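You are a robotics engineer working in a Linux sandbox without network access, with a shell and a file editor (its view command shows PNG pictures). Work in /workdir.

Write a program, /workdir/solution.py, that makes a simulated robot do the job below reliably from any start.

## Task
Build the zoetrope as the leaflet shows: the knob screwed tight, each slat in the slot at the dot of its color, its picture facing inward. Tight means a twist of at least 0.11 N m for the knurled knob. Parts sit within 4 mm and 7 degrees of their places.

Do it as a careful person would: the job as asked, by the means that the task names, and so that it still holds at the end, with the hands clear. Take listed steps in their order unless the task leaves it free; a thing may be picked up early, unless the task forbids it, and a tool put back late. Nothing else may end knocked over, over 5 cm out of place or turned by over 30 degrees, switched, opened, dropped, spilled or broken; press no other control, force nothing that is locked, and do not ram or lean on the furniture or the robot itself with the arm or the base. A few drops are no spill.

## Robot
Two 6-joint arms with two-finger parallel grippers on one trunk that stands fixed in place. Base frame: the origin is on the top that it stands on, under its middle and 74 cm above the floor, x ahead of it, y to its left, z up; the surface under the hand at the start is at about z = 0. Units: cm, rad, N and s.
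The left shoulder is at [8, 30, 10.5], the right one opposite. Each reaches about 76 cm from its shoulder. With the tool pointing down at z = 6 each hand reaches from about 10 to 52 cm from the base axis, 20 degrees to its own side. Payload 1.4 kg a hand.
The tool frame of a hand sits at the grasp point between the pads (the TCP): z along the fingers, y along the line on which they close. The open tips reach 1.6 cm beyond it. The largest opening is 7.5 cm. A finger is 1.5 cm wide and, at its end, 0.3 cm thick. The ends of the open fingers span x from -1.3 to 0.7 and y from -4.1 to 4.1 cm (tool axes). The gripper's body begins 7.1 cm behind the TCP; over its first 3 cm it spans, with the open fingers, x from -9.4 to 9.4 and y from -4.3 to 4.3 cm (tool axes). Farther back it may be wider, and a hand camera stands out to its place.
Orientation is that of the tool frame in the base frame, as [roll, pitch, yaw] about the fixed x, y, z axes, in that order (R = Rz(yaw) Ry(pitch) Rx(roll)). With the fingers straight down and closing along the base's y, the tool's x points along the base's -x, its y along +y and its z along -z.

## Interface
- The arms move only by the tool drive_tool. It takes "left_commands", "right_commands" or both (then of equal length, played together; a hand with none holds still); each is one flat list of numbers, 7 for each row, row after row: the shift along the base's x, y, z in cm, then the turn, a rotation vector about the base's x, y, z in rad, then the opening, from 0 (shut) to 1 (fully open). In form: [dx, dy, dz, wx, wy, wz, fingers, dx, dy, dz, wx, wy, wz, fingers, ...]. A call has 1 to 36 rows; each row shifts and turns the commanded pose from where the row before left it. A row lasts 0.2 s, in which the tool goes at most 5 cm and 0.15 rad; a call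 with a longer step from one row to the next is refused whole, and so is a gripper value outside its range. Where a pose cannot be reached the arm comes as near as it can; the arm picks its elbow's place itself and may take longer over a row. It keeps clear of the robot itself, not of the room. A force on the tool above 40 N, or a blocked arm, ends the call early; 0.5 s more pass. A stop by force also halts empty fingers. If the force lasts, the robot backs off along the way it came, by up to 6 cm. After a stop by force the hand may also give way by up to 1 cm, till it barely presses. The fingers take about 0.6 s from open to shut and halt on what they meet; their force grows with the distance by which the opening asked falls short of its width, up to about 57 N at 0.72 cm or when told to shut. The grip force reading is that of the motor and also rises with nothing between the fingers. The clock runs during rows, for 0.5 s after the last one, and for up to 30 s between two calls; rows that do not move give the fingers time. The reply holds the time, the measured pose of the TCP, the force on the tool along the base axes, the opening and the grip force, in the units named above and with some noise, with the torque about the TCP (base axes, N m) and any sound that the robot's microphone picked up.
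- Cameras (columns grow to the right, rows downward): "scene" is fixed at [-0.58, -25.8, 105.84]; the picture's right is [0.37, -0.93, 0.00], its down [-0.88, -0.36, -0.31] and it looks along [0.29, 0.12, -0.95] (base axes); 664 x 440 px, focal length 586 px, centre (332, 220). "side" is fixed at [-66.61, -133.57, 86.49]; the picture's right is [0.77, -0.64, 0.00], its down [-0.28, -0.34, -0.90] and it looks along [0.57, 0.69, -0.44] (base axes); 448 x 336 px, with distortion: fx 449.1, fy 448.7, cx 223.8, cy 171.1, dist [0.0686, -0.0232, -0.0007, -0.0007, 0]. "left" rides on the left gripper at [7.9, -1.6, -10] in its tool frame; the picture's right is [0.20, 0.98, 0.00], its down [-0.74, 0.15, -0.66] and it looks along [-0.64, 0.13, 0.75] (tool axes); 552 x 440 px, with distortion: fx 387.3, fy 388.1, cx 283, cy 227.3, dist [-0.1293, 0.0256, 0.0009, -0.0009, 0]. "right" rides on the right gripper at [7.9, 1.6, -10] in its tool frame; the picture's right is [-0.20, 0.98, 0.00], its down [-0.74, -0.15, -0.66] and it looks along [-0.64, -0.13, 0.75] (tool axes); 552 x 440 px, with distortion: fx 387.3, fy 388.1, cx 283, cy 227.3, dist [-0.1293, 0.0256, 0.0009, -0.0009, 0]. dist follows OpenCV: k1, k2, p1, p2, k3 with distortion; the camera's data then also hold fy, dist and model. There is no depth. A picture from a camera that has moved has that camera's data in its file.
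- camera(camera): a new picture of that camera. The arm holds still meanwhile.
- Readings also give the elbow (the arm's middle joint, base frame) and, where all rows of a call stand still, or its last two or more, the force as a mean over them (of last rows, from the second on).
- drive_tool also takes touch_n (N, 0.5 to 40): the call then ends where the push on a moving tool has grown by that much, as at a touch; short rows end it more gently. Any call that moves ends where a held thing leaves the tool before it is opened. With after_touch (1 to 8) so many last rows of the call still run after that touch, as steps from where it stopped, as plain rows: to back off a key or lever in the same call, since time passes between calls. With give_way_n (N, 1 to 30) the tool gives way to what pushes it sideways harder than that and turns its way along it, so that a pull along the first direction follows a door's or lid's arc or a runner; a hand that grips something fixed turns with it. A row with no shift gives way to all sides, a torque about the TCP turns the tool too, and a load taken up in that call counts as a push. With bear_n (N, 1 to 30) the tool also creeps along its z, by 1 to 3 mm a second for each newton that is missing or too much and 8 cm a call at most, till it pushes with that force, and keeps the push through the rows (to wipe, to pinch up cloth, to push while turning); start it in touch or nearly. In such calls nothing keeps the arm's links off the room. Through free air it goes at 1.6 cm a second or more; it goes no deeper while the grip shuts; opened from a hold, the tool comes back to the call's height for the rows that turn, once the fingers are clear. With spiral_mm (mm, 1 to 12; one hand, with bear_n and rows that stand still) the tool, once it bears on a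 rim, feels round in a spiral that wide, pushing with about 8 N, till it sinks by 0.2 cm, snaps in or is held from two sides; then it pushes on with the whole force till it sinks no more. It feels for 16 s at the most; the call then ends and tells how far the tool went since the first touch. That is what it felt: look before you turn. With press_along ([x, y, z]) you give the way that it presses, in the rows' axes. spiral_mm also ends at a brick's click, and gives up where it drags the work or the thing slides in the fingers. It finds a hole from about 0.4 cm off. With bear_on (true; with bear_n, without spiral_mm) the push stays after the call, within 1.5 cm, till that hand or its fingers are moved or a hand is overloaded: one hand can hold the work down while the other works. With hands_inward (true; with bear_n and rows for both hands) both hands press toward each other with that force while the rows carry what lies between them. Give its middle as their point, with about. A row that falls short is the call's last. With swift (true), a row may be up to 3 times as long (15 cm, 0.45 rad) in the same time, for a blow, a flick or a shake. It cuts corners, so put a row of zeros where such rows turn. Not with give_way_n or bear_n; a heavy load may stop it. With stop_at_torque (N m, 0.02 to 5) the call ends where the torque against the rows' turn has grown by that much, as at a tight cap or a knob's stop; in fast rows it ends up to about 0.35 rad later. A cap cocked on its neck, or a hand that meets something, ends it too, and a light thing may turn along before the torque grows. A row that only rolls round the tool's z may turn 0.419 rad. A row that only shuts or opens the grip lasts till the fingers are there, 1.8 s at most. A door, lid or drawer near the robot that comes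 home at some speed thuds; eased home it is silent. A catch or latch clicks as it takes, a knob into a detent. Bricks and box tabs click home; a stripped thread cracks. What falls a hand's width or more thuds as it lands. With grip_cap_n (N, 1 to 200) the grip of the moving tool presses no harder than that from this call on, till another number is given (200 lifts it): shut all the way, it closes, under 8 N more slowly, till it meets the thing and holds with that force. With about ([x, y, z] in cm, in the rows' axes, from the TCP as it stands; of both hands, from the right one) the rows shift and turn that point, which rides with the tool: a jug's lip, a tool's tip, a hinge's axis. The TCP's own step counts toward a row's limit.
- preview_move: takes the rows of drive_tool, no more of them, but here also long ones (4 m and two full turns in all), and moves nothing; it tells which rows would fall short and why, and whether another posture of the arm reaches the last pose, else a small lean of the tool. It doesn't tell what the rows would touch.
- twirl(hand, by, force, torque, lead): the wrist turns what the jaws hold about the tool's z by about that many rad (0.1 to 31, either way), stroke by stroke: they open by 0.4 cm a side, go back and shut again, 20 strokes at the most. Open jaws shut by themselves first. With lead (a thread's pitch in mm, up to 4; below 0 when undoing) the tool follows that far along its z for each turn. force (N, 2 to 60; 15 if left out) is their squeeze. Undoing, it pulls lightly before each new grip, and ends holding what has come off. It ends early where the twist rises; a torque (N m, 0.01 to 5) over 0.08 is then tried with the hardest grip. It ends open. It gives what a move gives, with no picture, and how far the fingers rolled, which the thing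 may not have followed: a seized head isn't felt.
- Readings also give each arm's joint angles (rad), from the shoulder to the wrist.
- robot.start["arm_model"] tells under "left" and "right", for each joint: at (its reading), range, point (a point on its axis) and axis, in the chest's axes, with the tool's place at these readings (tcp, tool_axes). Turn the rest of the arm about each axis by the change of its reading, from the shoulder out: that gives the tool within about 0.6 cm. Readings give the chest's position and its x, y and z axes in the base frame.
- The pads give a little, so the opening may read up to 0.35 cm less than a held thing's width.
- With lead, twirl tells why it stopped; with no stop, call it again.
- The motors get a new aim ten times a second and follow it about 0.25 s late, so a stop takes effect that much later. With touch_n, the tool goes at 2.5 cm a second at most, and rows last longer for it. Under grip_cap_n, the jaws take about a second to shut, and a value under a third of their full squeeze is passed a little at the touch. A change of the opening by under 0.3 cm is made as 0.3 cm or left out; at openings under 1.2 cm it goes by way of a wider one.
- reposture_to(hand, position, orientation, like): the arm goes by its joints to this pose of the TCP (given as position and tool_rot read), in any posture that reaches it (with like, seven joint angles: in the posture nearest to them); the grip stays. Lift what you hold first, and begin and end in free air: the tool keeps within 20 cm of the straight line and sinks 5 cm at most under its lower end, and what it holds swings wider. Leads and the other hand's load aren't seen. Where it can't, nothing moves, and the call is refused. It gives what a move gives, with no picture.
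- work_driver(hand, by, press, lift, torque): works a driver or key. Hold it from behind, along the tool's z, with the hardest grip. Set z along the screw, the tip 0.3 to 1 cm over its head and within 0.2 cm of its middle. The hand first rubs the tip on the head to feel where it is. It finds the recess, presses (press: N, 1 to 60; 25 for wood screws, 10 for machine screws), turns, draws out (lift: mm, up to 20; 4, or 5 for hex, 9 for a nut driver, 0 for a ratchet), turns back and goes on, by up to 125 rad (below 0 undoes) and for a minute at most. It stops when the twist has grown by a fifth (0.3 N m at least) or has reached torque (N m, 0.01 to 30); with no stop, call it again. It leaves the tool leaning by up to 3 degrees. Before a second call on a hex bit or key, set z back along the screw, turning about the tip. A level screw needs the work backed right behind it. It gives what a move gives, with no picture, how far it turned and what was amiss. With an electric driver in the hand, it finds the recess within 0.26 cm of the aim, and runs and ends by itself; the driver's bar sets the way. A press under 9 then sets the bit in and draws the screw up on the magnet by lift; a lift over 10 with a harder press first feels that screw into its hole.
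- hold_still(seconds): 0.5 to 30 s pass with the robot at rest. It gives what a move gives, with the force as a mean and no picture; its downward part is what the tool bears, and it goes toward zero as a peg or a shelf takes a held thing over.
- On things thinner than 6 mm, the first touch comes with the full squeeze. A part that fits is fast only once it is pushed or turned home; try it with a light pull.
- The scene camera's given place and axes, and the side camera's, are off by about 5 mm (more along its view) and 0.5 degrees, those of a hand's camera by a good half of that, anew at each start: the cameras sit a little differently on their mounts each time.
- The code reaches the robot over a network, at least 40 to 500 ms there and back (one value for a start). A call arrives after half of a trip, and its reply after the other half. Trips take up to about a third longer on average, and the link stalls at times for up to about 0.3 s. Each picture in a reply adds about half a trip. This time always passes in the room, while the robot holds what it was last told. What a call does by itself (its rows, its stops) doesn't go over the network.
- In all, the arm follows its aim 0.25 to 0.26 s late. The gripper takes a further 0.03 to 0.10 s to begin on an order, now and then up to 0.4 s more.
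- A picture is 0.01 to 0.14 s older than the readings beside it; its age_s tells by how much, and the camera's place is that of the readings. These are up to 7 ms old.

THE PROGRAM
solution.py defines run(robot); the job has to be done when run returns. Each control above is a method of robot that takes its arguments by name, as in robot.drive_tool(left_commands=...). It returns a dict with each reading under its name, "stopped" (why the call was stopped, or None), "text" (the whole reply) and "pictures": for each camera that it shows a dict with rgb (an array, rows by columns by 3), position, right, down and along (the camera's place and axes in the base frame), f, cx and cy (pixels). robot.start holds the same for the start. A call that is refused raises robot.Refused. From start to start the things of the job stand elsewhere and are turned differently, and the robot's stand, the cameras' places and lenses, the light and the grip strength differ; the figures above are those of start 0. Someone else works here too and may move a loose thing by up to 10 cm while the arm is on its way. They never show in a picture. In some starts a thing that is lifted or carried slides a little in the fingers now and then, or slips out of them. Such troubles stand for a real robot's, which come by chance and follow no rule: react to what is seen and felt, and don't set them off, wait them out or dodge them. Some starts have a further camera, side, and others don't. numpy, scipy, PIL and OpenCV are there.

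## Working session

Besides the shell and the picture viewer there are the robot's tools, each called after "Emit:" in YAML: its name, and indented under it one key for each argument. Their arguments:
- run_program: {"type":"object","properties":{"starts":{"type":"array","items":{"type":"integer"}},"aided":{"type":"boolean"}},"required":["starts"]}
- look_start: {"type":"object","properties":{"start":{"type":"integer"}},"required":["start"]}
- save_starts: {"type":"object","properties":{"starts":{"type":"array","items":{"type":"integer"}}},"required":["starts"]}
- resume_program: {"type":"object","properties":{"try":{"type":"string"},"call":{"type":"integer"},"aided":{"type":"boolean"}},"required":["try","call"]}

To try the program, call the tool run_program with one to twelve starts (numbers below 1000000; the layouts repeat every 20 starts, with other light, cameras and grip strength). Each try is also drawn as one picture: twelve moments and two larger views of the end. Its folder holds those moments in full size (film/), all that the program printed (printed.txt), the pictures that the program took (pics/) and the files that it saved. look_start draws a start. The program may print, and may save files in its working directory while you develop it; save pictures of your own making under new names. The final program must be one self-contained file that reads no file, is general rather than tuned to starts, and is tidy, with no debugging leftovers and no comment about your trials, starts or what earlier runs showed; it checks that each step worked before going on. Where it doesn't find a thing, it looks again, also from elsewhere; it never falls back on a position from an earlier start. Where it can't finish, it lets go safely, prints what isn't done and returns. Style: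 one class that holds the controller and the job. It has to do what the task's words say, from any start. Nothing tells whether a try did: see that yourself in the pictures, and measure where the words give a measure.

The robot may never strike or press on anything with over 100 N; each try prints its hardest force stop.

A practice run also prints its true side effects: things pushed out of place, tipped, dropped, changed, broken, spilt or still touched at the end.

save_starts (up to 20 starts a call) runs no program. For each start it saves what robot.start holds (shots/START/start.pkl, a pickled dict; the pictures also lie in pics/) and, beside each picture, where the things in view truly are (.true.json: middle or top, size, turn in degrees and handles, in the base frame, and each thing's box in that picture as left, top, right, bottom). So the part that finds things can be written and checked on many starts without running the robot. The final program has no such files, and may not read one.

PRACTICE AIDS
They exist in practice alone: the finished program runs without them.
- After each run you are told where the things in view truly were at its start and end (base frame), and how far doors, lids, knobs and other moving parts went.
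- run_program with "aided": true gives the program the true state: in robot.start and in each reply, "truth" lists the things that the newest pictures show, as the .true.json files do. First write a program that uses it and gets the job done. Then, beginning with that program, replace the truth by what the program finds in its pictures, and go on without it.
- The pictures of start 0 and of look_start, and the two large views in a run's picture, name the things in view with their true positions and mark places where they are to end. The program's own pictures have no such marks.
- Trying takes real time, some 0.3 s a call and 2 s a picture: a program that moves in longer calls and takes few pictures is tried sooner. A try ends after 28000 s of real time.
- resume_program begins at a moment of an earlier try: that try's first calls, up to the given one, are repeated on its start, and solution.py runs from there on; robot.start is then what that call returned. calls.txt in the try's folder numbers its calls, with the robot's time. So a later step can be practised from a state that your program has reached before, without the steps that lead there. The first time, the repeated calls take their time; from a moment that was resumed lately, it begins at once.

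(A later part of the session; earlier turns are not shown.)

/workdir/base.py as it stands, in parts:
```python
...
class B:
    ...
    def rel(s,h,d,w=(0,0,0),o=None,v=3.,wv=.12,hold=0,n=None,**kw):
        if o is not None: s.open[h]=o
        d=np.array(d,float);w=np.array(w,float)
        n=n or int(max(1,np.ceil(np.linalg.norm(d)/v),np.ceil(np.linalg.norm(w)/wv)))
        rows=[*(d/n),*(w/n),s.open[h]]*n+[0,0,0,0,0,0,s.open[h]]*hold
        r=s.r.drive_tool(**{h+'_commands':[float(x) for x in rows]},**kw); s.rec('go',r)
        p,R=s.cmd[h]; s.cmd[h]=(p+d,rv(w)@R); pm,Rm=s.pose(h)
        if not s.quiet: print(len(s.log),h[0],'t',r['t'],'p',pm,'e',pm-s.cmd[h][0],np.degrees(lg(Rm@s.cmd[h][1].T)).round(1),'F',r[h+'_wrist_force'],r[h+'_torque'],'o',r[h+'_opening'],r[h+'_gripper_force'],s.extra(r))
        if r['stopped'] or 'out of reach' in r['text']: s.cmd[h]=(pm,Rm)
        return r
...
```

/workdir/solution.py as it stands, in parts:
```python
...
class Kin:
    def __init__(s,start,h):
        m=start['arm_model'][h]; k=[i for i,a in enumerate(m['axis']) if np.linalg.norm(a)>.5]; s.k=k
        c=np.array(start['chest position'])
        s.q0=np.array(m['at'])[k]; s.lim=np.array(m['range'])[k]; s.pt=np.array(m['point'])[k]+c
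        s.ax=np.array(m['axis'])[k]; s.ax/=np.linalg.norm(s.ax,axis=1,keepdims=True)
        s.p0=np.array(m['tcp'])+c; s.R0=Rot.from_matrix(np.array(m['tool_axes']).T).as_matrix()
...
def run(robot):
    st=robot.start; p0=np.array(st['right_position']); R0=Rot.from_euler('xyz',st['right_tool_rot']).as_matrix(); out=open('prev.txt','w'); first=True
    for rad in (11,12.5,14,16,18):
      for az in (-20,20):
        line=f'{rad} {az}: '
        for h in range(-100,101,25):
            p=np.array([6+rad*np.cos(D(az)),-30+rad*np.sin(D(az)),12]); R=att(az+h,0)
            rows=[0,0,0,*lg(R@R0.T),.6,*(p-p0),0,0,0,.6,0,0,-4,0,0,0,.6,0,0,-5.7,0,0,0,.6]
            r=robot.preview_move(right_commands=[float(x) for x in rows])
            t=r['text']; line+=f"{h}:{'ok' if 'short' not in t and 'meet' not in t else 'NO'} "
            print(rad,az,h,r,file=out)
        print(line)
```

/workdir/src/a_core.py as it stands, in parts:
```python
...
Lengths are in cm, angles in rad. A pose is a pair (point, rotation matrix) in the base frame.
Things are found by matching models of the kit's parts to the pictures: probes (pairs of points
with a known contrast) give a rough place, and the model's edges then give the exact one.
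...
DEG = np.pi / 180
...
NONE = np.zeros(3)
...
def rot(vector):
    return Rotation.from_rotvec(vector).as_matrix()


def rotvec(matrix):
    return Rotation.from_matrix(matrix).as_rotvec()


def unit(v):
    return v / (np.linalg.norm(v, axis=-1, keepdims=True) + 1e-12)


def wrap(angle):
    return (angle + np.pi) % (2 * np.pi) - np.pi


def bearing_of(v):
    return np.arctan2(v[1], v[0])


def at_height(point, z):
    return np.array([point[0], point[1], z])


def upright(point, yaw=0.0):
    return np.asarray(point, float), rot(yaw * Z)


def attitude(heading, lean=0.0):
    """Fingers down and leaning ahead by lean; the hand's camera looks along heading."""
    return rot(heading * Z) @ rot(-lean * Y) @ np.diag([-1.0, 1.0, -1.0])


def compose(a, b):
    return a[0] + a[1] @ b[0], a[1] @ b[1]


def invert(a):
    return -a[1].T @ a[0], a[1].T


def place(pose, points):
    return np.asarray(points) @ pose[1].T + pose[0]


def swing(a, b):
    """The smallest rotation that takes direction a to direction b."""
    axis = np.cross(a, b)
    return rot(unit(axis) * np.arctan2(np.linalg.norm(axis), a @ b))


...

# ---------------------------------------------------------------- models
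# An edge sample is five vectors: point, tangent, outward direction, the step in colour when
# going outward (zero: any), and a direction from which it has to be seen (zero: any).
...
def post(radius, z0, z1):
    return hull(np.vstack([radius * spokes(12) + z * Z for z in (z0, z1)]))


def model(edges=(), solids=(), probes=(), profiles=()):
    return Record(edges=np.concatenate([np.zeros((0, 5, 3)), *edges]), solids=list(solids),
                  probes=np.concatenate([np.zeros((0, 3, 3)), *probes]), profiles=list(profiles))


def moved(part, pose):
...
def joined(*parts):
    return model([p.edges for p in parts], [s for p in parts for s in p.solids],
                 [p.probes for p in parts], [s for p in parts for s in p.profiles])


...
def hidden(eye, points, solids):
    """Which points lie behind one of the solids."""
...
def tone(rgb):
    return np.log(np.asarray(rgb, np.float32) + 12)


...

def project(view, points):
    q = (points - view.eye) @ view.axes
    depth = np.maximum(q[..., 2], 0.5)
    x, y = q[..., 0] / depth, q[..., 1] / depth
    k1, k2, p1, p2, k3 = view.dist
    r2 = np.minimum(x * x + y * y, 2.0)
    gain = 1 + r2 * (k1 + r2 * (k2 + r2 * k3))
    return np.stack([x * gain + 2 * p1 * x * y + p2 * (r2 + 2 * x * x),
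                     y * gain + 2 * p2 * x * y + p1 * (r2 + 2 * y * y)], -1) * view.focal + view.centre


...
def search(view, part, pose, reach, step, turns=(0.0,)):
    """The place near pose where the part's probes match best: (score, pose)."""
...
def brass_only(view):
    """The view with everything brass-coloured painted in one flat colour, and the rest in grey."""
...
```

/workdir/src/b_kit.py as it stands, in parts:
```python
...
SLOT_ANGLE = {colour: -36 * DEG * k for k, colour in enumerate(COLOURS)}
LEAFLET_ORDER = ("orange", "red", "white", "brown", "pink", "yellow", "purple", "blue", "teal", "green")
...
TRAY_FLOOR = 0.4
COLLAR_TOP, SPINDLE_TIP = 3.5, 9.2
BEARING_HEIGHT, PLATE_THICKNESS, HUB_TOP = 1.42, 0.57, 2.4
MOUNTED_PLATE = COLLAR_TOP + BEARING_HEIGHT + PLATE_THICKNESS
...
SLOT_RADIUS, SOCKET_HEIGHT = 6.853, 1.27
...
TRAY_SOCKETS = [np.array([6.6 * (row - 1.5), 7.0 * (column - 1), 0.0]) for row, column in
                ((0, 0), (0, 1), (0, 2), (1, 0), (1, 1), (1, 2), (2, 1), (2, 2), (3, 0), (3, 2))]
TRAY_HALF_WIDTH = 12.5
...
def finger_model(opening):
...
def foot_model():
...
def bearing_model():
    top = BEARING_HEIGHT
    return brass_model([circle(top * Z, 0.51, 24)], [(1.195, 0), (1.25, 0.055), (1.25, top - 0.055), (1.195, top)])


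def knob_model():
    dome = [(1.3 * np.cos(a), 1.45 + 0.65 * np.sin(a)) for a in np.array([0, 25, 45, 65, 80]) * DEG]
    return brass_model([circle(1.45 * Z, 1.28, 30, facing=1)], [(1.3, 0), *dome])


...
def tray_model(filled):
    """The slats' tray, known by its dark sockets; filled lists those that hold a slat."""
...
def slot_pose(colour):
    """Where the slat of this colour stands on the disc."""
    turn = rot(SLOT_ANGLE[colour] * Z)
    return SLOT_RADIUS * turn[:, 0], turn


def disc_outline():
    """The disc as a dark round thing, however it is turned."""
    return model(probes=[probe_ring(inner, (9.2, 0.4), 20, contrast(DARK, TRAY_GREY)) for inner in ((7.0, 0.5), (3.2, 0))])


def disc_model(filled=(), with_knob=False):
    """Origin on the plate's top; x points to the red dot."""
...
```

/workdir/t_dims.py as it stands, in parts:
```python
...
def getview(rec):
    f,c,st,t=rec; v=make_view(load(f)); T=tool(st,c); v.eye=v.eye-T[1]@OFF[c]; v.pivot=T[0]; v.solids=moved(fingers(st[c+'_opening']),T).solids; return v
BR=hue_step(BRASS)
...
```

```bash
cd /workdir && python3 - <<'EOF'
import re
s=open('src/a_core.py').read()
s=s.replace('''def project(view, points):''','''def mask_solids(view):
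    """Marks the pixels that the view's own solids take up."""
    rows, columns = view.free.shape
    grid = np.stack(np.meshgrid(np.arange(1.5, columns, 4), np.arange(1.5, rows, 4)), -1)
    lens = np.c_[np.vstack([np.diag(view.focal), [0, 0]]), [*view.centre, 1]]
    rays = cv2.undistortPoints(grid.reshape(-1, 1, 2), lens, view.dist).reshape(-1, 2)
    covered = hidden(view.eye, view.eye + 30 * np.c_[rays, np.ones(len(rays))] @ view.axes.T, view.solids)
    covered = cv2.dilate(covered.reshape(grid.shape[:2]).astype(np.float32), np.ones((3, 3)))
    view.free = 1 - cv2.resize(covered, (columns, rows))


def project(view, points):''')
s=s.replace('''def swing(a, b):''','''def between(a, b, share):
    return a[0] + share * (b[0] - a[0]), rot(share * rotvec(b[1] @ a[1].T)) @ a[1]


def shifted(pose, shift):
    return pose[0] + shift, pose[1]


def apart(a, b):
    """The distance between two poses as seen from above."""
    return np.linalg.norm((a[0] - b[0])[:2])


def swing(a, b):''')
s=s.replace('''# ---------------------------------------------------------------- models
''','''# ---------------------------------------------------------------- the arms' reach

def arm_geometry(description, chest):
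    turning = np.linalg.norm(description["axis"], axis=1) > 0.5
    at, limits, points, axes = (np.array(description[key], float)[turning] for key in ("at", "range", "point", "axis"))
    tool = place(chest, description["tcp"]), chest[1] @ rot(rotvec(np.array(description["tool_axes"], float).T))
    return Record(at=at, limits=limits, points=place(chest, points), axes=unit(axes) @ chest[1].T, tool=tool)


def joint_margin(arm, pose):
    """How far the joints stay from their limits at this pose; below zero if it is out of reach."""
    angles = arm.at.copy()
    angles[0] += arm.axes[0, 2] * bearing_of(pose[0] - arm.points[0])
    for _ in range(40):
        link, axes, points = upright(NONE), [], []
        for axis, point, turn in zip(arm.axes, arm.points, rot(arm.axes * (angles - arm.at)[:, None])):
            axes.append(link[1] @ axis)
            points.append(place(link, point))
            link = compose(link, (point - turn @ point, turn))
        tool = compose(link, arm.tool)
        error = np.r_[pose[0] - tool[0], 20 * rotvec(pose[1] @ tool[1].T)]
        if np.linalg.norm(error) < 0.02:
            return min((angles - arm.limits[:, 0]).min(), (arm.limits[:, 1] - angles).min())
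        slopes = np.c_[np.cross(axes, tool[0] - np.array(points)), 20 * np.array(axes)]
        step = np.linalg.solve(slopes @ slopes.T + 0.5 * np.eye(6), slopes @ error)
        angles += step * min(1, 0.4 / np.abs(step).max())
        angles[2] = max(angles[2], 0.14)
    return -1.0


def eased(arm, pose):
    """The pose, with the tool tipped away from the shoulder as far as it takes to reach it."""
    axis = unit(np.cross(pose[0] - arm.points[0], Z))
    for tip in np.arange(0, 50, 2) * DEG:
        tipped = pose[0], rot(tip * axis) @ pose[1]
        if joint_margin(arm, tipped) > 0.035:
            return tipped
    return pose


# ---------------------------------------------------------------- models
''')
open('src/a_core.py','w').write(s)
EOF
cat > src/c_job.py <<'EOF'


# ---------------------------------------------------------------- the job

WORK_X = 20.0
RIGHT_CLEAR, LEFT_CLEAR, SLAT_CLEAR = 13.0, 18.0, 20.5
SLAT_LEAN, SLAT_GRIP_HEIGHT = 21 * DEG, 8.4
SLAT_GRIP = np.array([0, 0.2, SLAT_GRIP_HEIGHT]), attitude(-90 * DEG, SLAT_LEAN)
WORK_AZIMUTH, DRAG_RANGE = 50 * DEG, (10 * DEG, 84 * DEG)
LOOSE = np.array([2, 2, 0.7, 0.06, 0.06, 0.1])
SMALL = np.array([1, 1, 0.25, 0.02, 0.02, 0.001])


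class Mishap(Exception):
    """A step did not work, but may if it is tried again."""


class Zoetrope:
    def __init__(self, robot):
        self.robot = robot
        self.left, self.right = self.hands = [self.new_hand(name) for name in ("left", "right")]
        self.note(robot.start)
        self.foot = self.new_thing("foot", foot_model(), 0.0)
        self.bearing = self.new_thing("bearing", bearing_model(), TRAY_FLOOR, brass=True)
        self.knob = self.new_thing("knob", knob_model(), TRAY_FLOOR, brass=True)
        self.disc = self.new_thing("disc", disc_model(), TRAY_FLOOR + PLATE_THICKNESS, shape=disc_outline(),
                                   turns=np.arange(-180, 180, 6) * DEG)
        self.tray = self.new_thing("slat tray", tray_model(range(10)), TRAY_FLOOR, turns=np.array([0, -4, 4]) * DEG)
        self.in_tray = {}
        self.seated = []

    def new_hand(self, name):
        """A hand's error is the tilt and the rise that take its readings to the truth."""
        start = self.robot.start
        chest = np.array(start["chest position"], float), rot(rotvec(np.array(start["chest axes"], float).T))
        view = make_view(start["pictures"][name])
        mount = compose(invert(self.read_pose(start, name)), (view.eye, view.axes))
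        return Record(name=name, arm=arm_geometry(start["arm_model"][name], chest), read_mount=mount, mount=mount,
                      error=(np.eye(3), 0.0), opening=1.0)

    @staticmethod
    def new_thing(name, part, height, brass=False, shape=None, turns=(0.0,)):
        return Record(name=name, part=part, shape=shape, height=height, brass=brass, turns=turns, pose=None, errors={})

    # ------------------------------------------------------------ moving

    @staticmethod
    def read_pose(reply, name):
        return np.array(reply[name + "_position"], float), Rotation.from_euler("xyz", reply[name + "_tool_rot"]).as_matrix()

    def note(self, reply):
        for hand in self.hands:
            hand.read = self.read_pose(reply, hand.name)
            hand.gap = reply[hand.name + "_opening"]
        return reply

    @staticmethod
    def tool(hand):
        return hand.read[0] + hand.error[1] * Z, hand.error[0] @ hand.read[1]

    def drive(self, hand, rows, **options):
        """Plays rows of shift and turn; tells why they were stopped, if they were."""
        for first in range(0, len(rows), 36):
            numbers = [float(n) for row in rows[first:first + 36] for n in (*row, hand.opening)]
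            reply = self.note(self.robot.drive_tool(**{hand.name + "_commands": numbers}, **options))
            if reply["stopped"] or "out of reach" in reply["text"]:
                return reply["stopped"] or "out of reach"
        return None

    def move(self, hand, *goals, step=2.5, **options):
        """Takes the tool through the goals in straight lines."""
        rows = []
        start = last = hand.read
        for point, turn in goals:
            goal = point - hand.error[1] * Z, hand.error[0].T @ turn
            count = 1 + int(max(np.linalg.norm(goal[0] - start[0]) / step, np.linalg.norm(rotvec(goal[1] @ start[1].T)) / 0.1))
            for k in range(count):
                pose = eased(hand.arm, between(start, goal, (k + 1) / count))
                row = np.r_[pose[0] - last[0], rotvec(pose[1] @ last[1].T)]
                pieces = 1 + int(np.linalg.norm(row[3:]) / 0.14)
                rows += [row / pieces] * pieces
                last = pose
            start = goal
        return self.drive(hand, rows, **options)

    def go(self, hand, *goals, **options):
        """A move that is meant to touch nothing."""
        stop = self.move(hand, *goals, **options)
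        if stop:
            raise Mishap(f"the {hand.name} hand was stopped: {stop}")

    def rise(self, hand, height, **options):
        point, turn = self.tool(hand)
        if point[2] < height - 0.3:
            self.go(hand, (at_height(point, height), turn), **options)

    def travel(self, hand, goal, height):
        """Up to a clear height, across, and down to the goal."""
        point, turn = self.tool(hand)
        if apart((point, turn), goal) < 1.5:
            self.go(hand, goal)
        else:
            self.go(hand, (at_height(point, max(height, point[2])), turn),
                    (at_height(goal[0], max(height, goal[0][2])), goal[1]), goal)

    def fingers(self, hand, gap, **options):
        hand.opening = gap / 7.5
        self.drive(hand, [np.zeros(6)] * 3, **options)

    def grasp(self, hand, width, **options):
        self.fingers(hand, 0, **options)
        self.check_hold(hand, width)

    @staticmethod
    def check_hold(hand, width):
        if not max(width - 0.45, 0.4 * width) < hand.gap < width + 0.3:
            raise Mishap(f"the {hand.name} hand holds nothing of the expected width")

    def downward(self, point, lean=0.0):
        """The right tool's attitude over a point, turned so that its camera clears the shoulder."""
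        return attitude(bearing_of(point - self.right.arm.points[0]) - 35 * DEG, lean)

    def over(self, thing, height, back=0.0):
        turn = self.downward(thing.pose[0])
        return at_height(thing.pose[0], height) + back * turn[:, 0], turn

    def park(self, hand):
        side = 1 if hand is self.left else -1
        self.travel(hand, (hand.arm.points[0] * [1, 1, 0] + [24, side * 16, 19], attitude(side * 20 * DEG, 10 * DEG)), 19)

    # ------------------------------------------------------------ seeing

    def picture(self, camera):
        return make_view(self.robot.camera(camera=camera)["pictures"][camera])

    def look(self, hand):
        view = self.picture(hand.name)
        hand.read = compose((view.eye, view.axes), invert(hand.read_mount))
        view.solids = []
        self.aim_view(hand, view)
        mask_solids(view)
        return view

    def aim_view(self, hand, view):
        tool = self.tool(hand)
        view.eye, view.axes = compose(tool, hand.mount)
        view.pivot = tool[0]
        view.solids = moved(finger_model(hand.gap), tool).solids

    def calibrate(self, hand):
        """Finds where the camera truly sits, from the fingers' outline against what passes behind them."""
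        brightest = make_view(self.robot.start["pictures"][hand.name]).rgb
        part = finger_model(hand.gap)
        part.solids = part.solids[1:]
        for shift in (NONE, -6 * X, 6 * Y, -6 * Y + 4 * X):
            if shift.any():
                self.go(hand, shifted(self.tool(hand), shift))
            view = self.picture(hand.name)
            view.rgb = brightest = np.where((view.rgb.sum(2) > brightest.sum(2))[..., None], view.rgb, brightest)
            view.tone = tone(cv2.GaussianBlur(view.rgb, (0, 0), 0.8))
            view.eye, view.axes = hand.read_mount
            start = max((search(view, part, upright(z * Z), 0.9, 0.06) for z in np.arange(-0.8, 0.81, 0.1)),
                        key=lambda found: found[0])[1]
            found = fit(view, part, upright(NONE), [0.3] * 3 + [0.005] * 3, (5, 3, 2), start)
            if found.share > 0.8:
                hand.mount = compose(invert(found.pose), hand.read_mount)
                return
        raise Mishap(f"the {hand.name} camera doesn't see its fingers clearly")

    def rough_place(self, view, thing, around, reach):
        """The best match of the thing's probes near a pose: (score, pose)."""
        if thing.shape is None:
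            score, pose = search(view, thing.part, around, reach, 0.35, thing.turns)
        else:
            _, pose = search(view, thing.shape, around, reach, 0.5)
            score, pose = search(view, thing.part, pose, 1.3, 0.3, thing.turns)
        return score, pose

    def exact_place(self, view, thing, rough):
        if thing.brass:
            start = fit(brass_only(view), thing.part, rough, SMALL, (16, 10, 6, 5)).pose
            return fit(view, thing.part, rough, SMALL, (2, 2), start)
        return fit(view, thing.part, rough, LOOSE, (14, 10, 6, 5, 3, 2, 2), pivot=view.pivot)

    def sight(self, hand, thing, reach=2.5, view=None):
        """Finds the thing near where it was, in the hand's picture. Large things also show the hand's error."""
        view = view or self.look(hand)
        found = self.exact_place(view, thing, thing.pose)
        if found.share < 0.7:
            found = max(found, self.exact_place(view, thing, self.rough_place(view, thing, thing.pose, reach)[1]),
                        key=lambda result: result.count)
        if found.share < 0.5 or found.count < 25:
            return False
        point, turn = found.pose
        if not thing.brass:
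            tilt = swing(turn[:, 2], Z)
            point, turn = view.pivot + tilt @ (point - view.pivot), tilt @ turn
            hand.error = tilt @ hand.error[0], hand.error[1] + thing.height - point[2]
            point = at_height(point, thing.height)
            self.aim_view(hand, view)
        thing.pose = upright(point, bearing_of(turn[:, 0]))
        thing.errors[hand.name] = hand.error
        return True

    def candidates(self, view, hand, thing):
        """Likely places of the thing within the hand's reach, best first."""
        base = hand.arm.points[0]
        tiles = [upright([base[0] + x, base[1] + y, thing.height]) for x in (9, 21, 33) for y in range(-30, 31, 12)]
        found = sorted((self.rough_place(view, thing, tile, 6.2) for tile in tiles), key=lambda result: -result[0])
        best = []
        for score, pose in found:
            if score > 0.33 and 10 < apart(pose, [base]) < 48 and all(apart(pose, other) > 4 for other in best):
                best.append(pose)
        return best[:2]

    def viewpoint(self, hand, thing):
        if thing is self.tray:
            return compose(thing.pose, (np.array([0, 6.0, 19.0]), attitude(-90 * DEG, SLAT_LEAN)))
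        return self.over(thing, RIGHT_CLEAR, back=2.0)

    def survey_views(self, hand):
        """Pictures of the hand's side of the table, from one place after another."""
        yield self.picture("scene")
        yield self.look(hand)
        base = hand.arm.points[0]
        inward = 1 if hand is self.right else -1
        for azimuth in np.array([35, 0, -35, 65]) * inward * DEG:
            point = at_height(base + rot(azimuth * Z) @ (22 * X), 20)
            self.travel(hand, (point, attitude(azimuth - 20 * DEG, 10 * DEG)), 20)
            yield self.look(hand)
            yield self.picture("scene")

    def find(self, hand, thing):
        """Brings the hand to where its camera sees the thing, searching for it if need be."""
        height = RIGHT_CLEAR if hand is self.right else LEFT_CLEAR

        def confirmed():
            hand.error = thing.errors.get(hand.name, hand.error)
            self.travel(hand, self.viewpoint(hand, thing), height)
            return self.sight(hand, thing, 3.5) and self.is_itself(hand, thing)

        if thing.pose is not None and confirmed():
            return
        for view in self.survey_views(hand):
            for thing.pose in self.candidates(view, hand, thing):
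                if confirmed():
                    return
        raise Mishap(f"the {thing.name} was not found")

    def is_itself(self, hand, thing):
        return True

    def home_in(self, hand, thing, stance, tolerance, **options):
        """Goes to a stance that depends on the thing's pose, till the picture shows the tool there."""
        for _ in range(4):
            self.go(hand, stance(), **options)
            if not self.sight(hand, thing):
                raise Mishap(f"the {thing.name} is not where it was")
            if apart(self.tool(hand), stance()) < tolerance:
                return

    # ------------------------------------------------------------ foot, bearing, disc and knob

    def prepare(self):
        for hand in self.hands:
            self.park(hand)
            self.calibrate(hand)
        self.find(self.left, self.tray)
        self.sort_slats()
        self.park(self.left)

    def pick(self, thing, width, height, gap):
        """Takes a round thing with the right hand, the tool on its axis."""
        hand = self.right
        hand.opening = gap / 7.5
        self.find(hand, thing)
        top = SPINDLE_TIP if thing is self.foot else height
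        self.home_in(hand, thing, lambda: self.over(thing, top + 2.5), 0.4)
        self.home_in(hand, thing, lambda: self.over(thing, height), 0.12, touch_n=12)
        self.grasp(hand, width)
        return compose(invert(self.tool(hand)), thing.pose)

    def place_foot(self):
        """Sets the foot where both hands can work on it."""
        hand = self.right
        goal = upright([WORK_X, min(self.tray.pose[0][1] - TRAY_HALF_WIDTH - 9, -7), 0])
        self.find(hand, self.foot)
        if apart(self.foot.pose, goal) > 1.5:
            self.pick(self.foot, 0.81, 6.0, 4.0)
            point, turn = self.tool(hand)
            self.go(hand, (point + 1.8 * Z, turn), step=0.6)
            self.check_hold(hand, 0.81)
            self.go(hand, (at_height(goal[0], point[2] + 1.3), turn), step=1.2)
            self.check_hold(hand, 0.81)
            self.move(hand, (at_height(goal[0], point[2] - 0.2), turn), step=0.4)
            self.foot.pose = upright(at_height(self.tool(hand)[0], 0))
            self.fingers(hand, 4.0)
            self.rise(hand, RIGHT_CLEAR)
            self.foot.errors.clear()
            self.find(hand, self.foot)
            if apart(self.foot.pose, goal) > 2.5:
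                raise Mishap("the foot is not at the work place")

    def held_pose(self, hand, view, thing, grip):
        """Where the held brass part truly is in the hand; it may have slid."""
        prior = compose(self.tool(hand), grip)
        spread = [0.15, 0.15, 0.4, 0.03, 0.03, 0.001]
        start = fit(brass_only(view), thing.part, prior, spread, (20, 14, 10, 6, 5)).pose
        found = fit(view, thing.part, prior, spread, (2, 2), start)
        return compose(invert(self.tool(hand)), found.pose) if found.share > 0.5 else grip

    def carrying(self, grip, axis, height):
        """The right tool's pose that holds its part upright over a thing."""
        turn = self.downward(axis.pose[0])
        turn = swing(turn @ grip[1][:, 2], Z) @ turn
        return at_height(axis.pose[0], height) - turn @ grip[0], turn

    def held_height(self, hand, grip):
        return compose(self.tool(hand), grip)[0][2]

    def line_up(self, grip, axis, height, width):
        """Brings the held part over the spindle, steering by the picture of the thing that is on its axis."""
        hand = self.right
        hand.error = axis.errors[hand.name]
        self.travel(hand, self.carrying(grip, axis, height + 1.5), RIGHT_CLEAR + 1)
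        self.check_hold(hand, width)

    def lower(self, grip, axis, seat, width):
        """Lowers the held part to its seat, feeling round for the hole where it is held up."""
        hand = self.right
        for _ in range(3):
            point, turn = self.tool(hand)
            touched = self.move(hand, (point - (self.held_height(hand, grip) - seat + 0.5) * Z, turn), step=0.5, touch_n=8)
            self.check_hold(hand, width)
            if self.held_height(hand, grip) < seat + 0.3:
                return touched
            self.drive(hand, [np.zeros(6)] * 2, bear_n=8, spiral_mm=6)
        raise Mishap("a part doesn't go onto the spindle")

    def mount_bearing(self):
        hand, bearing, foot = self.right, self.bearing, self.foot
        self.find(hand, self.disc)
        bearing.errors.setdefault(hand.name, hand.error)
        grip = self.pick(bearing, 2.5, TRAY_FLOOR + 1.9, 4.8)
        self.rise(hand, 5)
        grip = self.held_pose(hand, self.look(hand), bearing, grip)
        self.line_up(grip, foot, SPINDLE_TIP, 2.5)
        for _ in range(4):
            view = self.look(hand)
            grip = self.held_pose(hand, view, bearing, grip)
            view.solids += moved(model(solids=[post(1.35, 0, 1.5)]), compose(self.tool(hand), grip)).solids
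            if not self.sight(hand, foot, view=view):
                raise Mishap("the foot is not where it was")
            goal = self.carrying(grip, foot, SPINDLE_TIP + 0.4)
            if np.linalg.norm(goal[0] - self.tool(hand)[0]) < 0.3 and apart(goal, self.tool(hand)) < 0.1:
                break
            self.go(hand, goal)
        self.lower(grip, foot, COLLAR_TOP, 2.5)
        self.fingers(hand, 4.8)
        self.rise(hand, RIGHT_CLEAR)
        foot.part = joined(foot.part, model(solids=[post(1.3, COLLAR_TOP, COLLAR_TOP + BEARING_HEIGHT)]))
        bearing.pose = shifted(foot.pose, COLLAR_TOP * Z)
        self.home_in(hand, foot, lambda: self.over(foot, SPINDLE_TIP + 3.0), 0.3)

    def mount_disc(self):
        hand, disc, foot = self.right, self.disc, self.foot
        grip = self.pick(disc, 3.35, TRAY_FLOOR + 2.6, 5.5)
        self.rise(hand, 6)
        self.line_up(grip, foot, SPINDLE_TIP + PLATE_THICKNESS, 3.35)
        found = fit(self.look(hand), disc.part, compose(self.tool(hand), grip), [0.2, 0.2, 0.5, 0.03, 0.03, 0.05], (14, 10, 6, 3, 2))
        if found.share > 0.5:
            grip = compose(invert(self.tool(hand)), found.pose)
        for _ in range(3):
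            goal = self.carrying(grip, foot, SPINDLE_TIP + PLATE_THICKNESS + 0.4)
            self.go(hand, goal)
            if apart(goal, self.tool(hand)) < 0.08:
                break
        self.lower(grip, foot, MOUNTED_PLATE, 3.35)
        disc.pose = upright(at_height(foot.pose[0], MOUNTED_PLATE), bearing_of(compose(self.tool(hand), grip)[1][:, 0]))
        disc.height, disc.errors = MOUNTED_PLATE, dict(foot.errors)
        self.fingers(hand, 5.5)
        self.rise(hand, RIGHT_CLEAR)
        self.find(hand, disc)

    def mount_knob(self):
        hand, knob, disc = self.right, self.knob, self.disc
        knob.errors.setdefault(hand.name, self.bearing.errors[hand.name])
        grip = self.pick(knob, 2.6, TRAY_FLOOR + 1.9, 4.8)
        self.rise(hand, 5)
        grip = self.held_pose(hand, self.look(hand), knob, grip)
        self.line_up(grip, disc, SPINDLE_TIP, 2.6)
        for _ in range(4):
            view = self.look(hand)
            view.solids += moved(model(solids=[post(1.4, 0, 2.1)]), compose(self.tool(hand), grip)).solids
            if not self.sight(hand, disc, view=view):
                raise Mishap("the disc is not where it was")
            goal = self.carrying(grip, disc, SPINDLE_TIP + 0.4)
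            if np.linalg.norm(goal[0] - self.tool(hand)[0]) < 0.3 and apart(goal, self.tool(hand)) < 0.1:
                break
            self.go(hand, goal)
        self.lower(grip, disc, SPINDLE_TIP - 0.55, 2.6)
        for _ in range(6):
            reply = self.note(self.robot.twirl(hand=hand.name, by=20, force=15, torque=0.16, lead=1.0))
            if reply["stopped"]:
                break
        self.fingers(hand, 5.5)
        self.rise(hand, RIGHT_CLEAR)
        disc.part = disc_model(with_knob=True)
        self.find(hand, disc)

    def azimuth(self, colour):
        return wrap(bearing_of(self.disc.pose[1][:, 0]) + SLOT_ANGLE[colour])

    def turn_by_hub(self):
        """Turns the bare disc till the first slot faces the left arm."""
        hand, disc = self.right, self.disc
        for _ in range(5):
            self.find(hand, disc)
            needed = wrap(WORK_AZIMUTH - self.azimuth(LEAFLET_ORDER[0]))
            if abs(needed) < 6 * DEG:
                self.park(hand)
                return
            angle = np.clip(needed, -100 * DEG, 100 * DEG)
            point, turn = self.over(disc, MOUNTED_PLATE + 2.9)
            turn = rot((35 * DEG - angle / 2) * Z) @ turn
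            self.fingers(hand, 5.5)
            self.home_in(hand, disc, lambda: (at_height(disc.pose[0], RIGHT_CLEAR - 1), turn), 0.4)
            self.home_in(hand, disc, lambda: (at_height(disc.pose[0], point[2]), turn), 0.15, touch_n=12)
            self.grasp(hand, 3.35, grip_cap_n=20)
            self.go(hand, (self.tool(hand)[0], rot(angle * Z) @ turn))
            disc.pose = disc.pose[0], rot(angle * Z) @ disc.pose[1]
            self.fingers(hand, 5.5, grip_cap_n=200)
            self.rise(hand, RIGHT_CLEAR)
        raise Mishap("the disc doesn't turn")

    # ------------------------------------------------------------ slats

    def sort_slats(self):
        raise NotImplementedError

    def socket(self, colour):
        return compose(self.tray.pose, upright(TRAY_SOCKETS[self.in_tray[colour]]))

    def slot(self, colour):
        return compose(self.disc.pose, slot_pose(colour))

    def take_slat(self, colour):
        hand, tray = self.left, self.tray
        hand.opening = 3.6 / 7.5
        hand.error = tray.errors[hand.name]

        def stance(above):
            return shifted(compose(self.socket(colour), SLAT_GRIP), above * Z)

        self.travel(hand, stance(4.5), LEFT_CLEAR)
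        if not self.sight(hand, tray):
            self.find(hand, tray)
        self.home_in(hand, tray, lambda: stance(4.2), 0.3)
        self.home_in(hand, tray, lambda: stance(0), 0.15, touch_n=12)
        grip = compose(invert(self.tool(hand)), self.socket(colour))
        self.grasp(hand, 0.4)
        self.go(hand, shifted(self.tool(hand), 2.2 * Z), step=0.6)
        del self.in_tray[colour]
        tray.part = tray_model(self.in_tray.values())
        return grip[0] * [1, 0, 1], swing(grip[1][:, 0], -Y if grip[1][1, 0] < 0 else Y) @ grip[1]

    def insert_slat(self, colour, grip):
        hand, disc = self.left, self.disc
        hand.error = disc.errors.get(hand.name, hand.error)

        def stance(out, above):
            return compose(compose(self.slot(colour), upright([out, 0, above])), invert(grip))

        self.travel(hand, stance(2.5, SOCKET_HEIGHT + 1.5), SLAT_CLEAR)
        self.check_hold(hand, 0.4)
        self.home_in(hand, disc, lambda: stance(1.5, SOCKET_HEIGHT + 1.2), 0.5)
        for _ in range(5):
            self.home_in(hand, disc, lambda: stance(0, SOCKET_HEIGHT + 0.6), 0.08)
            self.move(hand, shifted(self.tool(hand), -(SOCKET_HEIGHT + 1.0) * Z), step=0.4, touch_n=8)
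            if self.held_height(hand, grip) < MOUNTED_PLATE + 0.5:
                self.seated.append(colour)
                disc.part = disc_model(self.seated, True)
                return
        raise Mishap(f"the {colour} slat doesn't go into its slot")

    def drag(self, angle):
        """Turns the disc by the seated slat that the left hand holds."""
        hand, disc = self.left, self.disc
        axis = upright(disc.pose[0])
        local = compose(invert(axis), shifted(self.tool(hand), 0.15 * Z))
        count = 1 + int(abs(angle) / (5 * DEG))
        self.go(hand, *[compose(upright(axis[0], angle * (k + 1) / count), local) for k in range(count)])
        disc.pose = disc.pose[0], rot(angle * Z) @ disc.pose[1]

    def release_slat(self):
        hand = self.left
        self.fingers(hand, 2.0)
        self.rise(hand, LEFT_CLEAR)

    def bring_round(self, colour, held):
        """Turns the disc, by the seated slats, till this colour's slot is at the work place."""
        hand, disc = self.left, self.disc
        for _ in range(6):
            needed = wrap(WORK_AZIMUTH - self.azimuth(colour))
            if held is None:
                if abs(needed) < 12 * DEG:
                    return
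                within = [c for c in self.seated if DRAG_RANGE[0] + 3 * DEG < self.azimuth(c) < DRAG_RANGE[1] + 5 * DEG]
                held = (min if self.way_round(colour) > 0 else max)(within, key=self.azimuth)
                hand.opening = 2.8 / 7.5
                self.travel(hand, shifted(compose(self.slot(held), SLAT_GRIP), 4.2 * Z), LEFT_CLEAR)
                self.home_in(hand, disc, lambda: shifted(compose(self.slot(held), SLAT_GRIP), 4.0 * Z), 0.3)
                self.home_in(hand, disc, lambda: compose(self.slot(held), SLAT_GRIP), 0.15, touch_n=12)
                self.grasp(hand, 0.4)
            now = self.azimuth(held)
            self.drag(np.clip(now + self.way_round(colour), *DRAG_RANGE) - now)
            self.release_slat()
            held = None
        raise Mishap("the disc doesn't turn")

    def way_round(self, colour):
        """The turn that brings a slot to the work place, in a direction in which slats keep coming to hand."""
        short = wrap(WORK_AZIMUTH - self.azimuth(colour))
        for angle in (short, short - np.sign(short) * 2 * np.pi):
            if all(any(DRAG_RANGE[0] <= wrap(self.azimuth(c) + share * angle) <= DRAG_RANGE[1] + 5 * DEG for c in self.seated)
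                   for share in np.linspace(0, 1, 30)):
                return angle
        return short

    def mount_slat(self, colour):
        self.insert_slat(colour, self.take_slat(colour))
        following = [c for c in LEAFLET_ORDER if c not in self.seated]
        if following:
            self.bring_round(following[0], colour)
        else:
            self.release_slat()

    # ------------------------------------------------------------ the whole job

    def steps(self):
        return [("finding the slats", self.prepare), ("placing the foot", self.place_foot),
                ("mounting the bearing", self.mount_bearing), ("mounting the disc", self.mount_disc),
                ("screwing on the knob", self.mount_knob), ("turning the disc", self.turn_by_hub),
                *[(f"mounting the {c} slat", lambda c=c: self.mount_slat(c)) for c in LEAFLET_ORDER]]

    def run(self):
        for name, step in self.steps():
            step()
        self.park(self.left)


def run(robot):
    Zoetrope(robot).run()
EOF
cat > src/z_dev.py <<'EOF'


# ======== dev harness
import pickle, sys, traceback, time
np.set_printoptions(precision=2, suppress=True, linewidth=200)
LOG = open('log.txt', 'w'); FITS = []; S = Record(call=0, t=0, truth={}, truths=[])
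def log(*a): print(f'[{S.call} t{S.t:.0f}]', *a, file=LOG, flush=True)
def caller(n=2):
    f = sys._getframe(n); out = []
    while f and len(out) < 4:
        if f.f_code.co_name not in ('<lambda>', 'drive', 'move', 'go', 'run', 'method', 'exact_place', '<genexpr>'): out.append(f.f_code.co_name)
        f = f.f_back
    return '<'.join(out[:3])
class Spy:
    def __init__(s, robot): s.r = robot; s.start = robot.start; s.Refused = robot.Refused; s.tr(robot.start)
    def tr(s, r):
        t = r.get('truth')
        if t:
            S.truth.update({x['name']: x for x in t}); S.truths.append((S.call, t))
    def __getattr__(s, n):
        def method(**kw):
            r = getattr(s.r, n)(**kw); S.call += 1; S.t = r.get('t', S.t); s.tr(r)
            if 't' in r:
                h = kw.get('hand') or ('left' if 'left_commands' in kw else 'right')
                rows = np.array(kw.get(h + '_commands', [0] * 7)).reshape(-1, 7)
                extra = [l for l in r['text'].split('\n') if not l.startswith(('t:', 'left_', 'right_', 'chest', 'left joints allow', 'right joints allow', 'truth'))]
                log(n if n != 'drive_tool' else '', h[0], caller(), len(rows), 'd', rows[:, :3].sum(0), 'p', r[h + '_position'], 'F', r[h + '_wrist_force'], 'o', r[h + '_opening'],
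                    {k: v for k, v in kw.items() if 'commands' not in k} or '', extra or '', r['stopped'] or '')
            return r
        return method
_fit = fit; _make_view = make_view
def make_view(picture):
    v = _make_view(picture); v.call = S.call; return v
def fit(view, part, prior, spread, reaches, start=None, pivot=None):
    r = _fit(view, part, prior, spread, reaches, start, pivot); d = compose(invert(prior), r.pose)
    FITS.append(dict(call=view.call, who=caller(), view={k: v for k, v in vars(view).items() if k not in ('rgb', 'tone', 'free')}, part=part, prior=prior, spread=spread, reaches=reaches, start=start, pivot=pivot, result=r))
    log('    fit', len(FITS) - 1, 'pic', view.call, caller(), 'p', r.pose[0], 'd', d[0], (rotvec(d[1]) / DEG).round(1), 'share %.2f' % r.share, r.count)
    return r
class Dev(Zoetrope):
    def sight(self, hand, thing, *a, **k):
        ok = super().sight(hand, thing, *a, **k)
        log('  sight', thing.name, ok, thing.pose[0], 'yaw %.1f' % (bearing_of(thing.pose[1][:, 0]) / DEG), 'err', (rotvec(hand.error[0]) / DEG).round(1), '%.2f' % hand.error[1], 'tool', self.tool(hand)[0]); return ok
    def steps(self):
        def wrapped(name, step):
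            def f():
                log('=====', name); step(); LOG.flush()
            return f
        return [(n, wrapped(n, s)) for n, s in super().steps()][:UPTO]
#EXTRA
def run(robot):
    job = None
    try:
        job = Dev(Spy(robot)); job.run()
    except Exception:
        log(traceback.format_exc()); print('EXC', traceback.format_exc().splitlines()[-1])
    pickle.dump(dict(fits=FITS, truths=S.truths), open('fits.pkl', 'wb'))
EOF
cat > build.sh <<'EOF'
#!/bin/bash
# build.sh [upto] [extra.py]   |  build.sh final
cd /workdir
cat src/a_core.py src/b_kit.py src/c_job.py > solution.py
if [ "$1" != final ]; then
  echo "UPTO = ${1:-99}" >> solution.py
  if [ -n "$2" ]; then sed -e "/^#EXTRA/r $2" src/z_dev.py >> solution.py; else cat src/z_dev.py >> solution.py; fi
fi
python3 -c "import ast;ast.parse(open('/workdir/solution.py').read())"
EOF
chmod +x build.sh
cat > x_truthsort.py <<'EOF'
def sort_slats(self):
    self.in_tray = dict(zip(['teal','pink','yellow','purple','red','white','green','brown','blue','orange'], range(10)))
Dev.sort_slats = sort_slats
EOF
./build.sh 6 x_truthsort.py
```

```text
(no output)
```

Emit:
run_program:
  starts: [0]
  aided: true

```text
start 0: the program ran to its end; ended at 131 s after 64 calls; force stops 0; side effects: zo knob is still touched; picture: runs/009_start0/film.png
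truly, at the start (base frame, cm): zoetrope foot middle [26.3, -18.4, 4.6], turned -7.0 degrees; brass bearing middle [20.0, -38.1, 1.1], turned 88.0 degrees; slotted disc middle [33.3, -43.6, 1.9], turned -92.0 degrees; red slat middle [26.4, 14.5, 5.4], turned -90.0 degrees; orange slat middle [39.6, 21.5, 5.4], turned -90.0 degrees; yellow slat middle [19.8, 21.5, 5.4], turned -90.0 degrees; green slat middle [33.0, 14.5, 5.4], turned -90.0 degrees; teal slat middle [19.8, 7.5, 5.4], turned -90.0 degrees; blue slat middle [39.6, 7.5, 5.4], turned -90.0 degrees; purple slat middle [26.4, 7.5, 5.4], turned -90.0 degrees; pink slat middle [19.8, 14.5, 5.4], turned -90.0 degrees; brown slat middle [33.0, 21.5, 5.4], turned -90.0 degrees; white slat middle [26.4, 21.5, 5.4], turned -90.0 degrees; knurled knob middle [19.6, -48.1, 1.5], turned 88.0 degrees; green audio plug middle [39.1, 33.4, 1.1], turned 90.0 degrees; green audio plug middle [34.1, 31.0, 1.1], turned 90.0 degrees
truly, at the end (base frame, cm): zoetrope foot middle [20.1, -6.3, 4.6], turned -11.0 degrees; brass bearing middle [20.0, -38.1, 1.1], turned 88.0 degrees; slotted disc middle [33.3, -43.6, 1.9], turned -92.0 degrees; red slat middle [26.4, 14.5, 5.4], turned -90.0 degrees; orange slat middle [39.6, 21.5, 5.4], turned -90.0 degrees; yellow slat middle [19.8, 21.5, 5.4], turned -90.0 degrees; green slat middle [33.0, 14.5, 5.4], turned -90.0 degrees; teal slat middle [19.8, 7.5, 5.4], turned -90.0 degrees; blue slat middle [39.6, 7.5, 5.4], turned -90.0 degrees; purple slat middle [26.4, 7.5, 5.4], turned -90.0 degrees; pink slat middle [19.8, 14.5, 5.4], turned -90.0 degrees; brown slat middle [33.0, 21.5, 5.4], turned -90.0 degrees; white slat middle [26.4, 21.5, 5.4], turned -90.0 degrees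; knurled knob middle [20.1, -6.3, 9.7], turned 176.0 degrees; yellow audio plug middle [34.1, 44.2, 1.1], turned 90.0 degrees; yellow audio lead middle [26.1, 45.6, 0.6]
EXC <run_path>.Mishap: a part doesn't go onto the spindle
```

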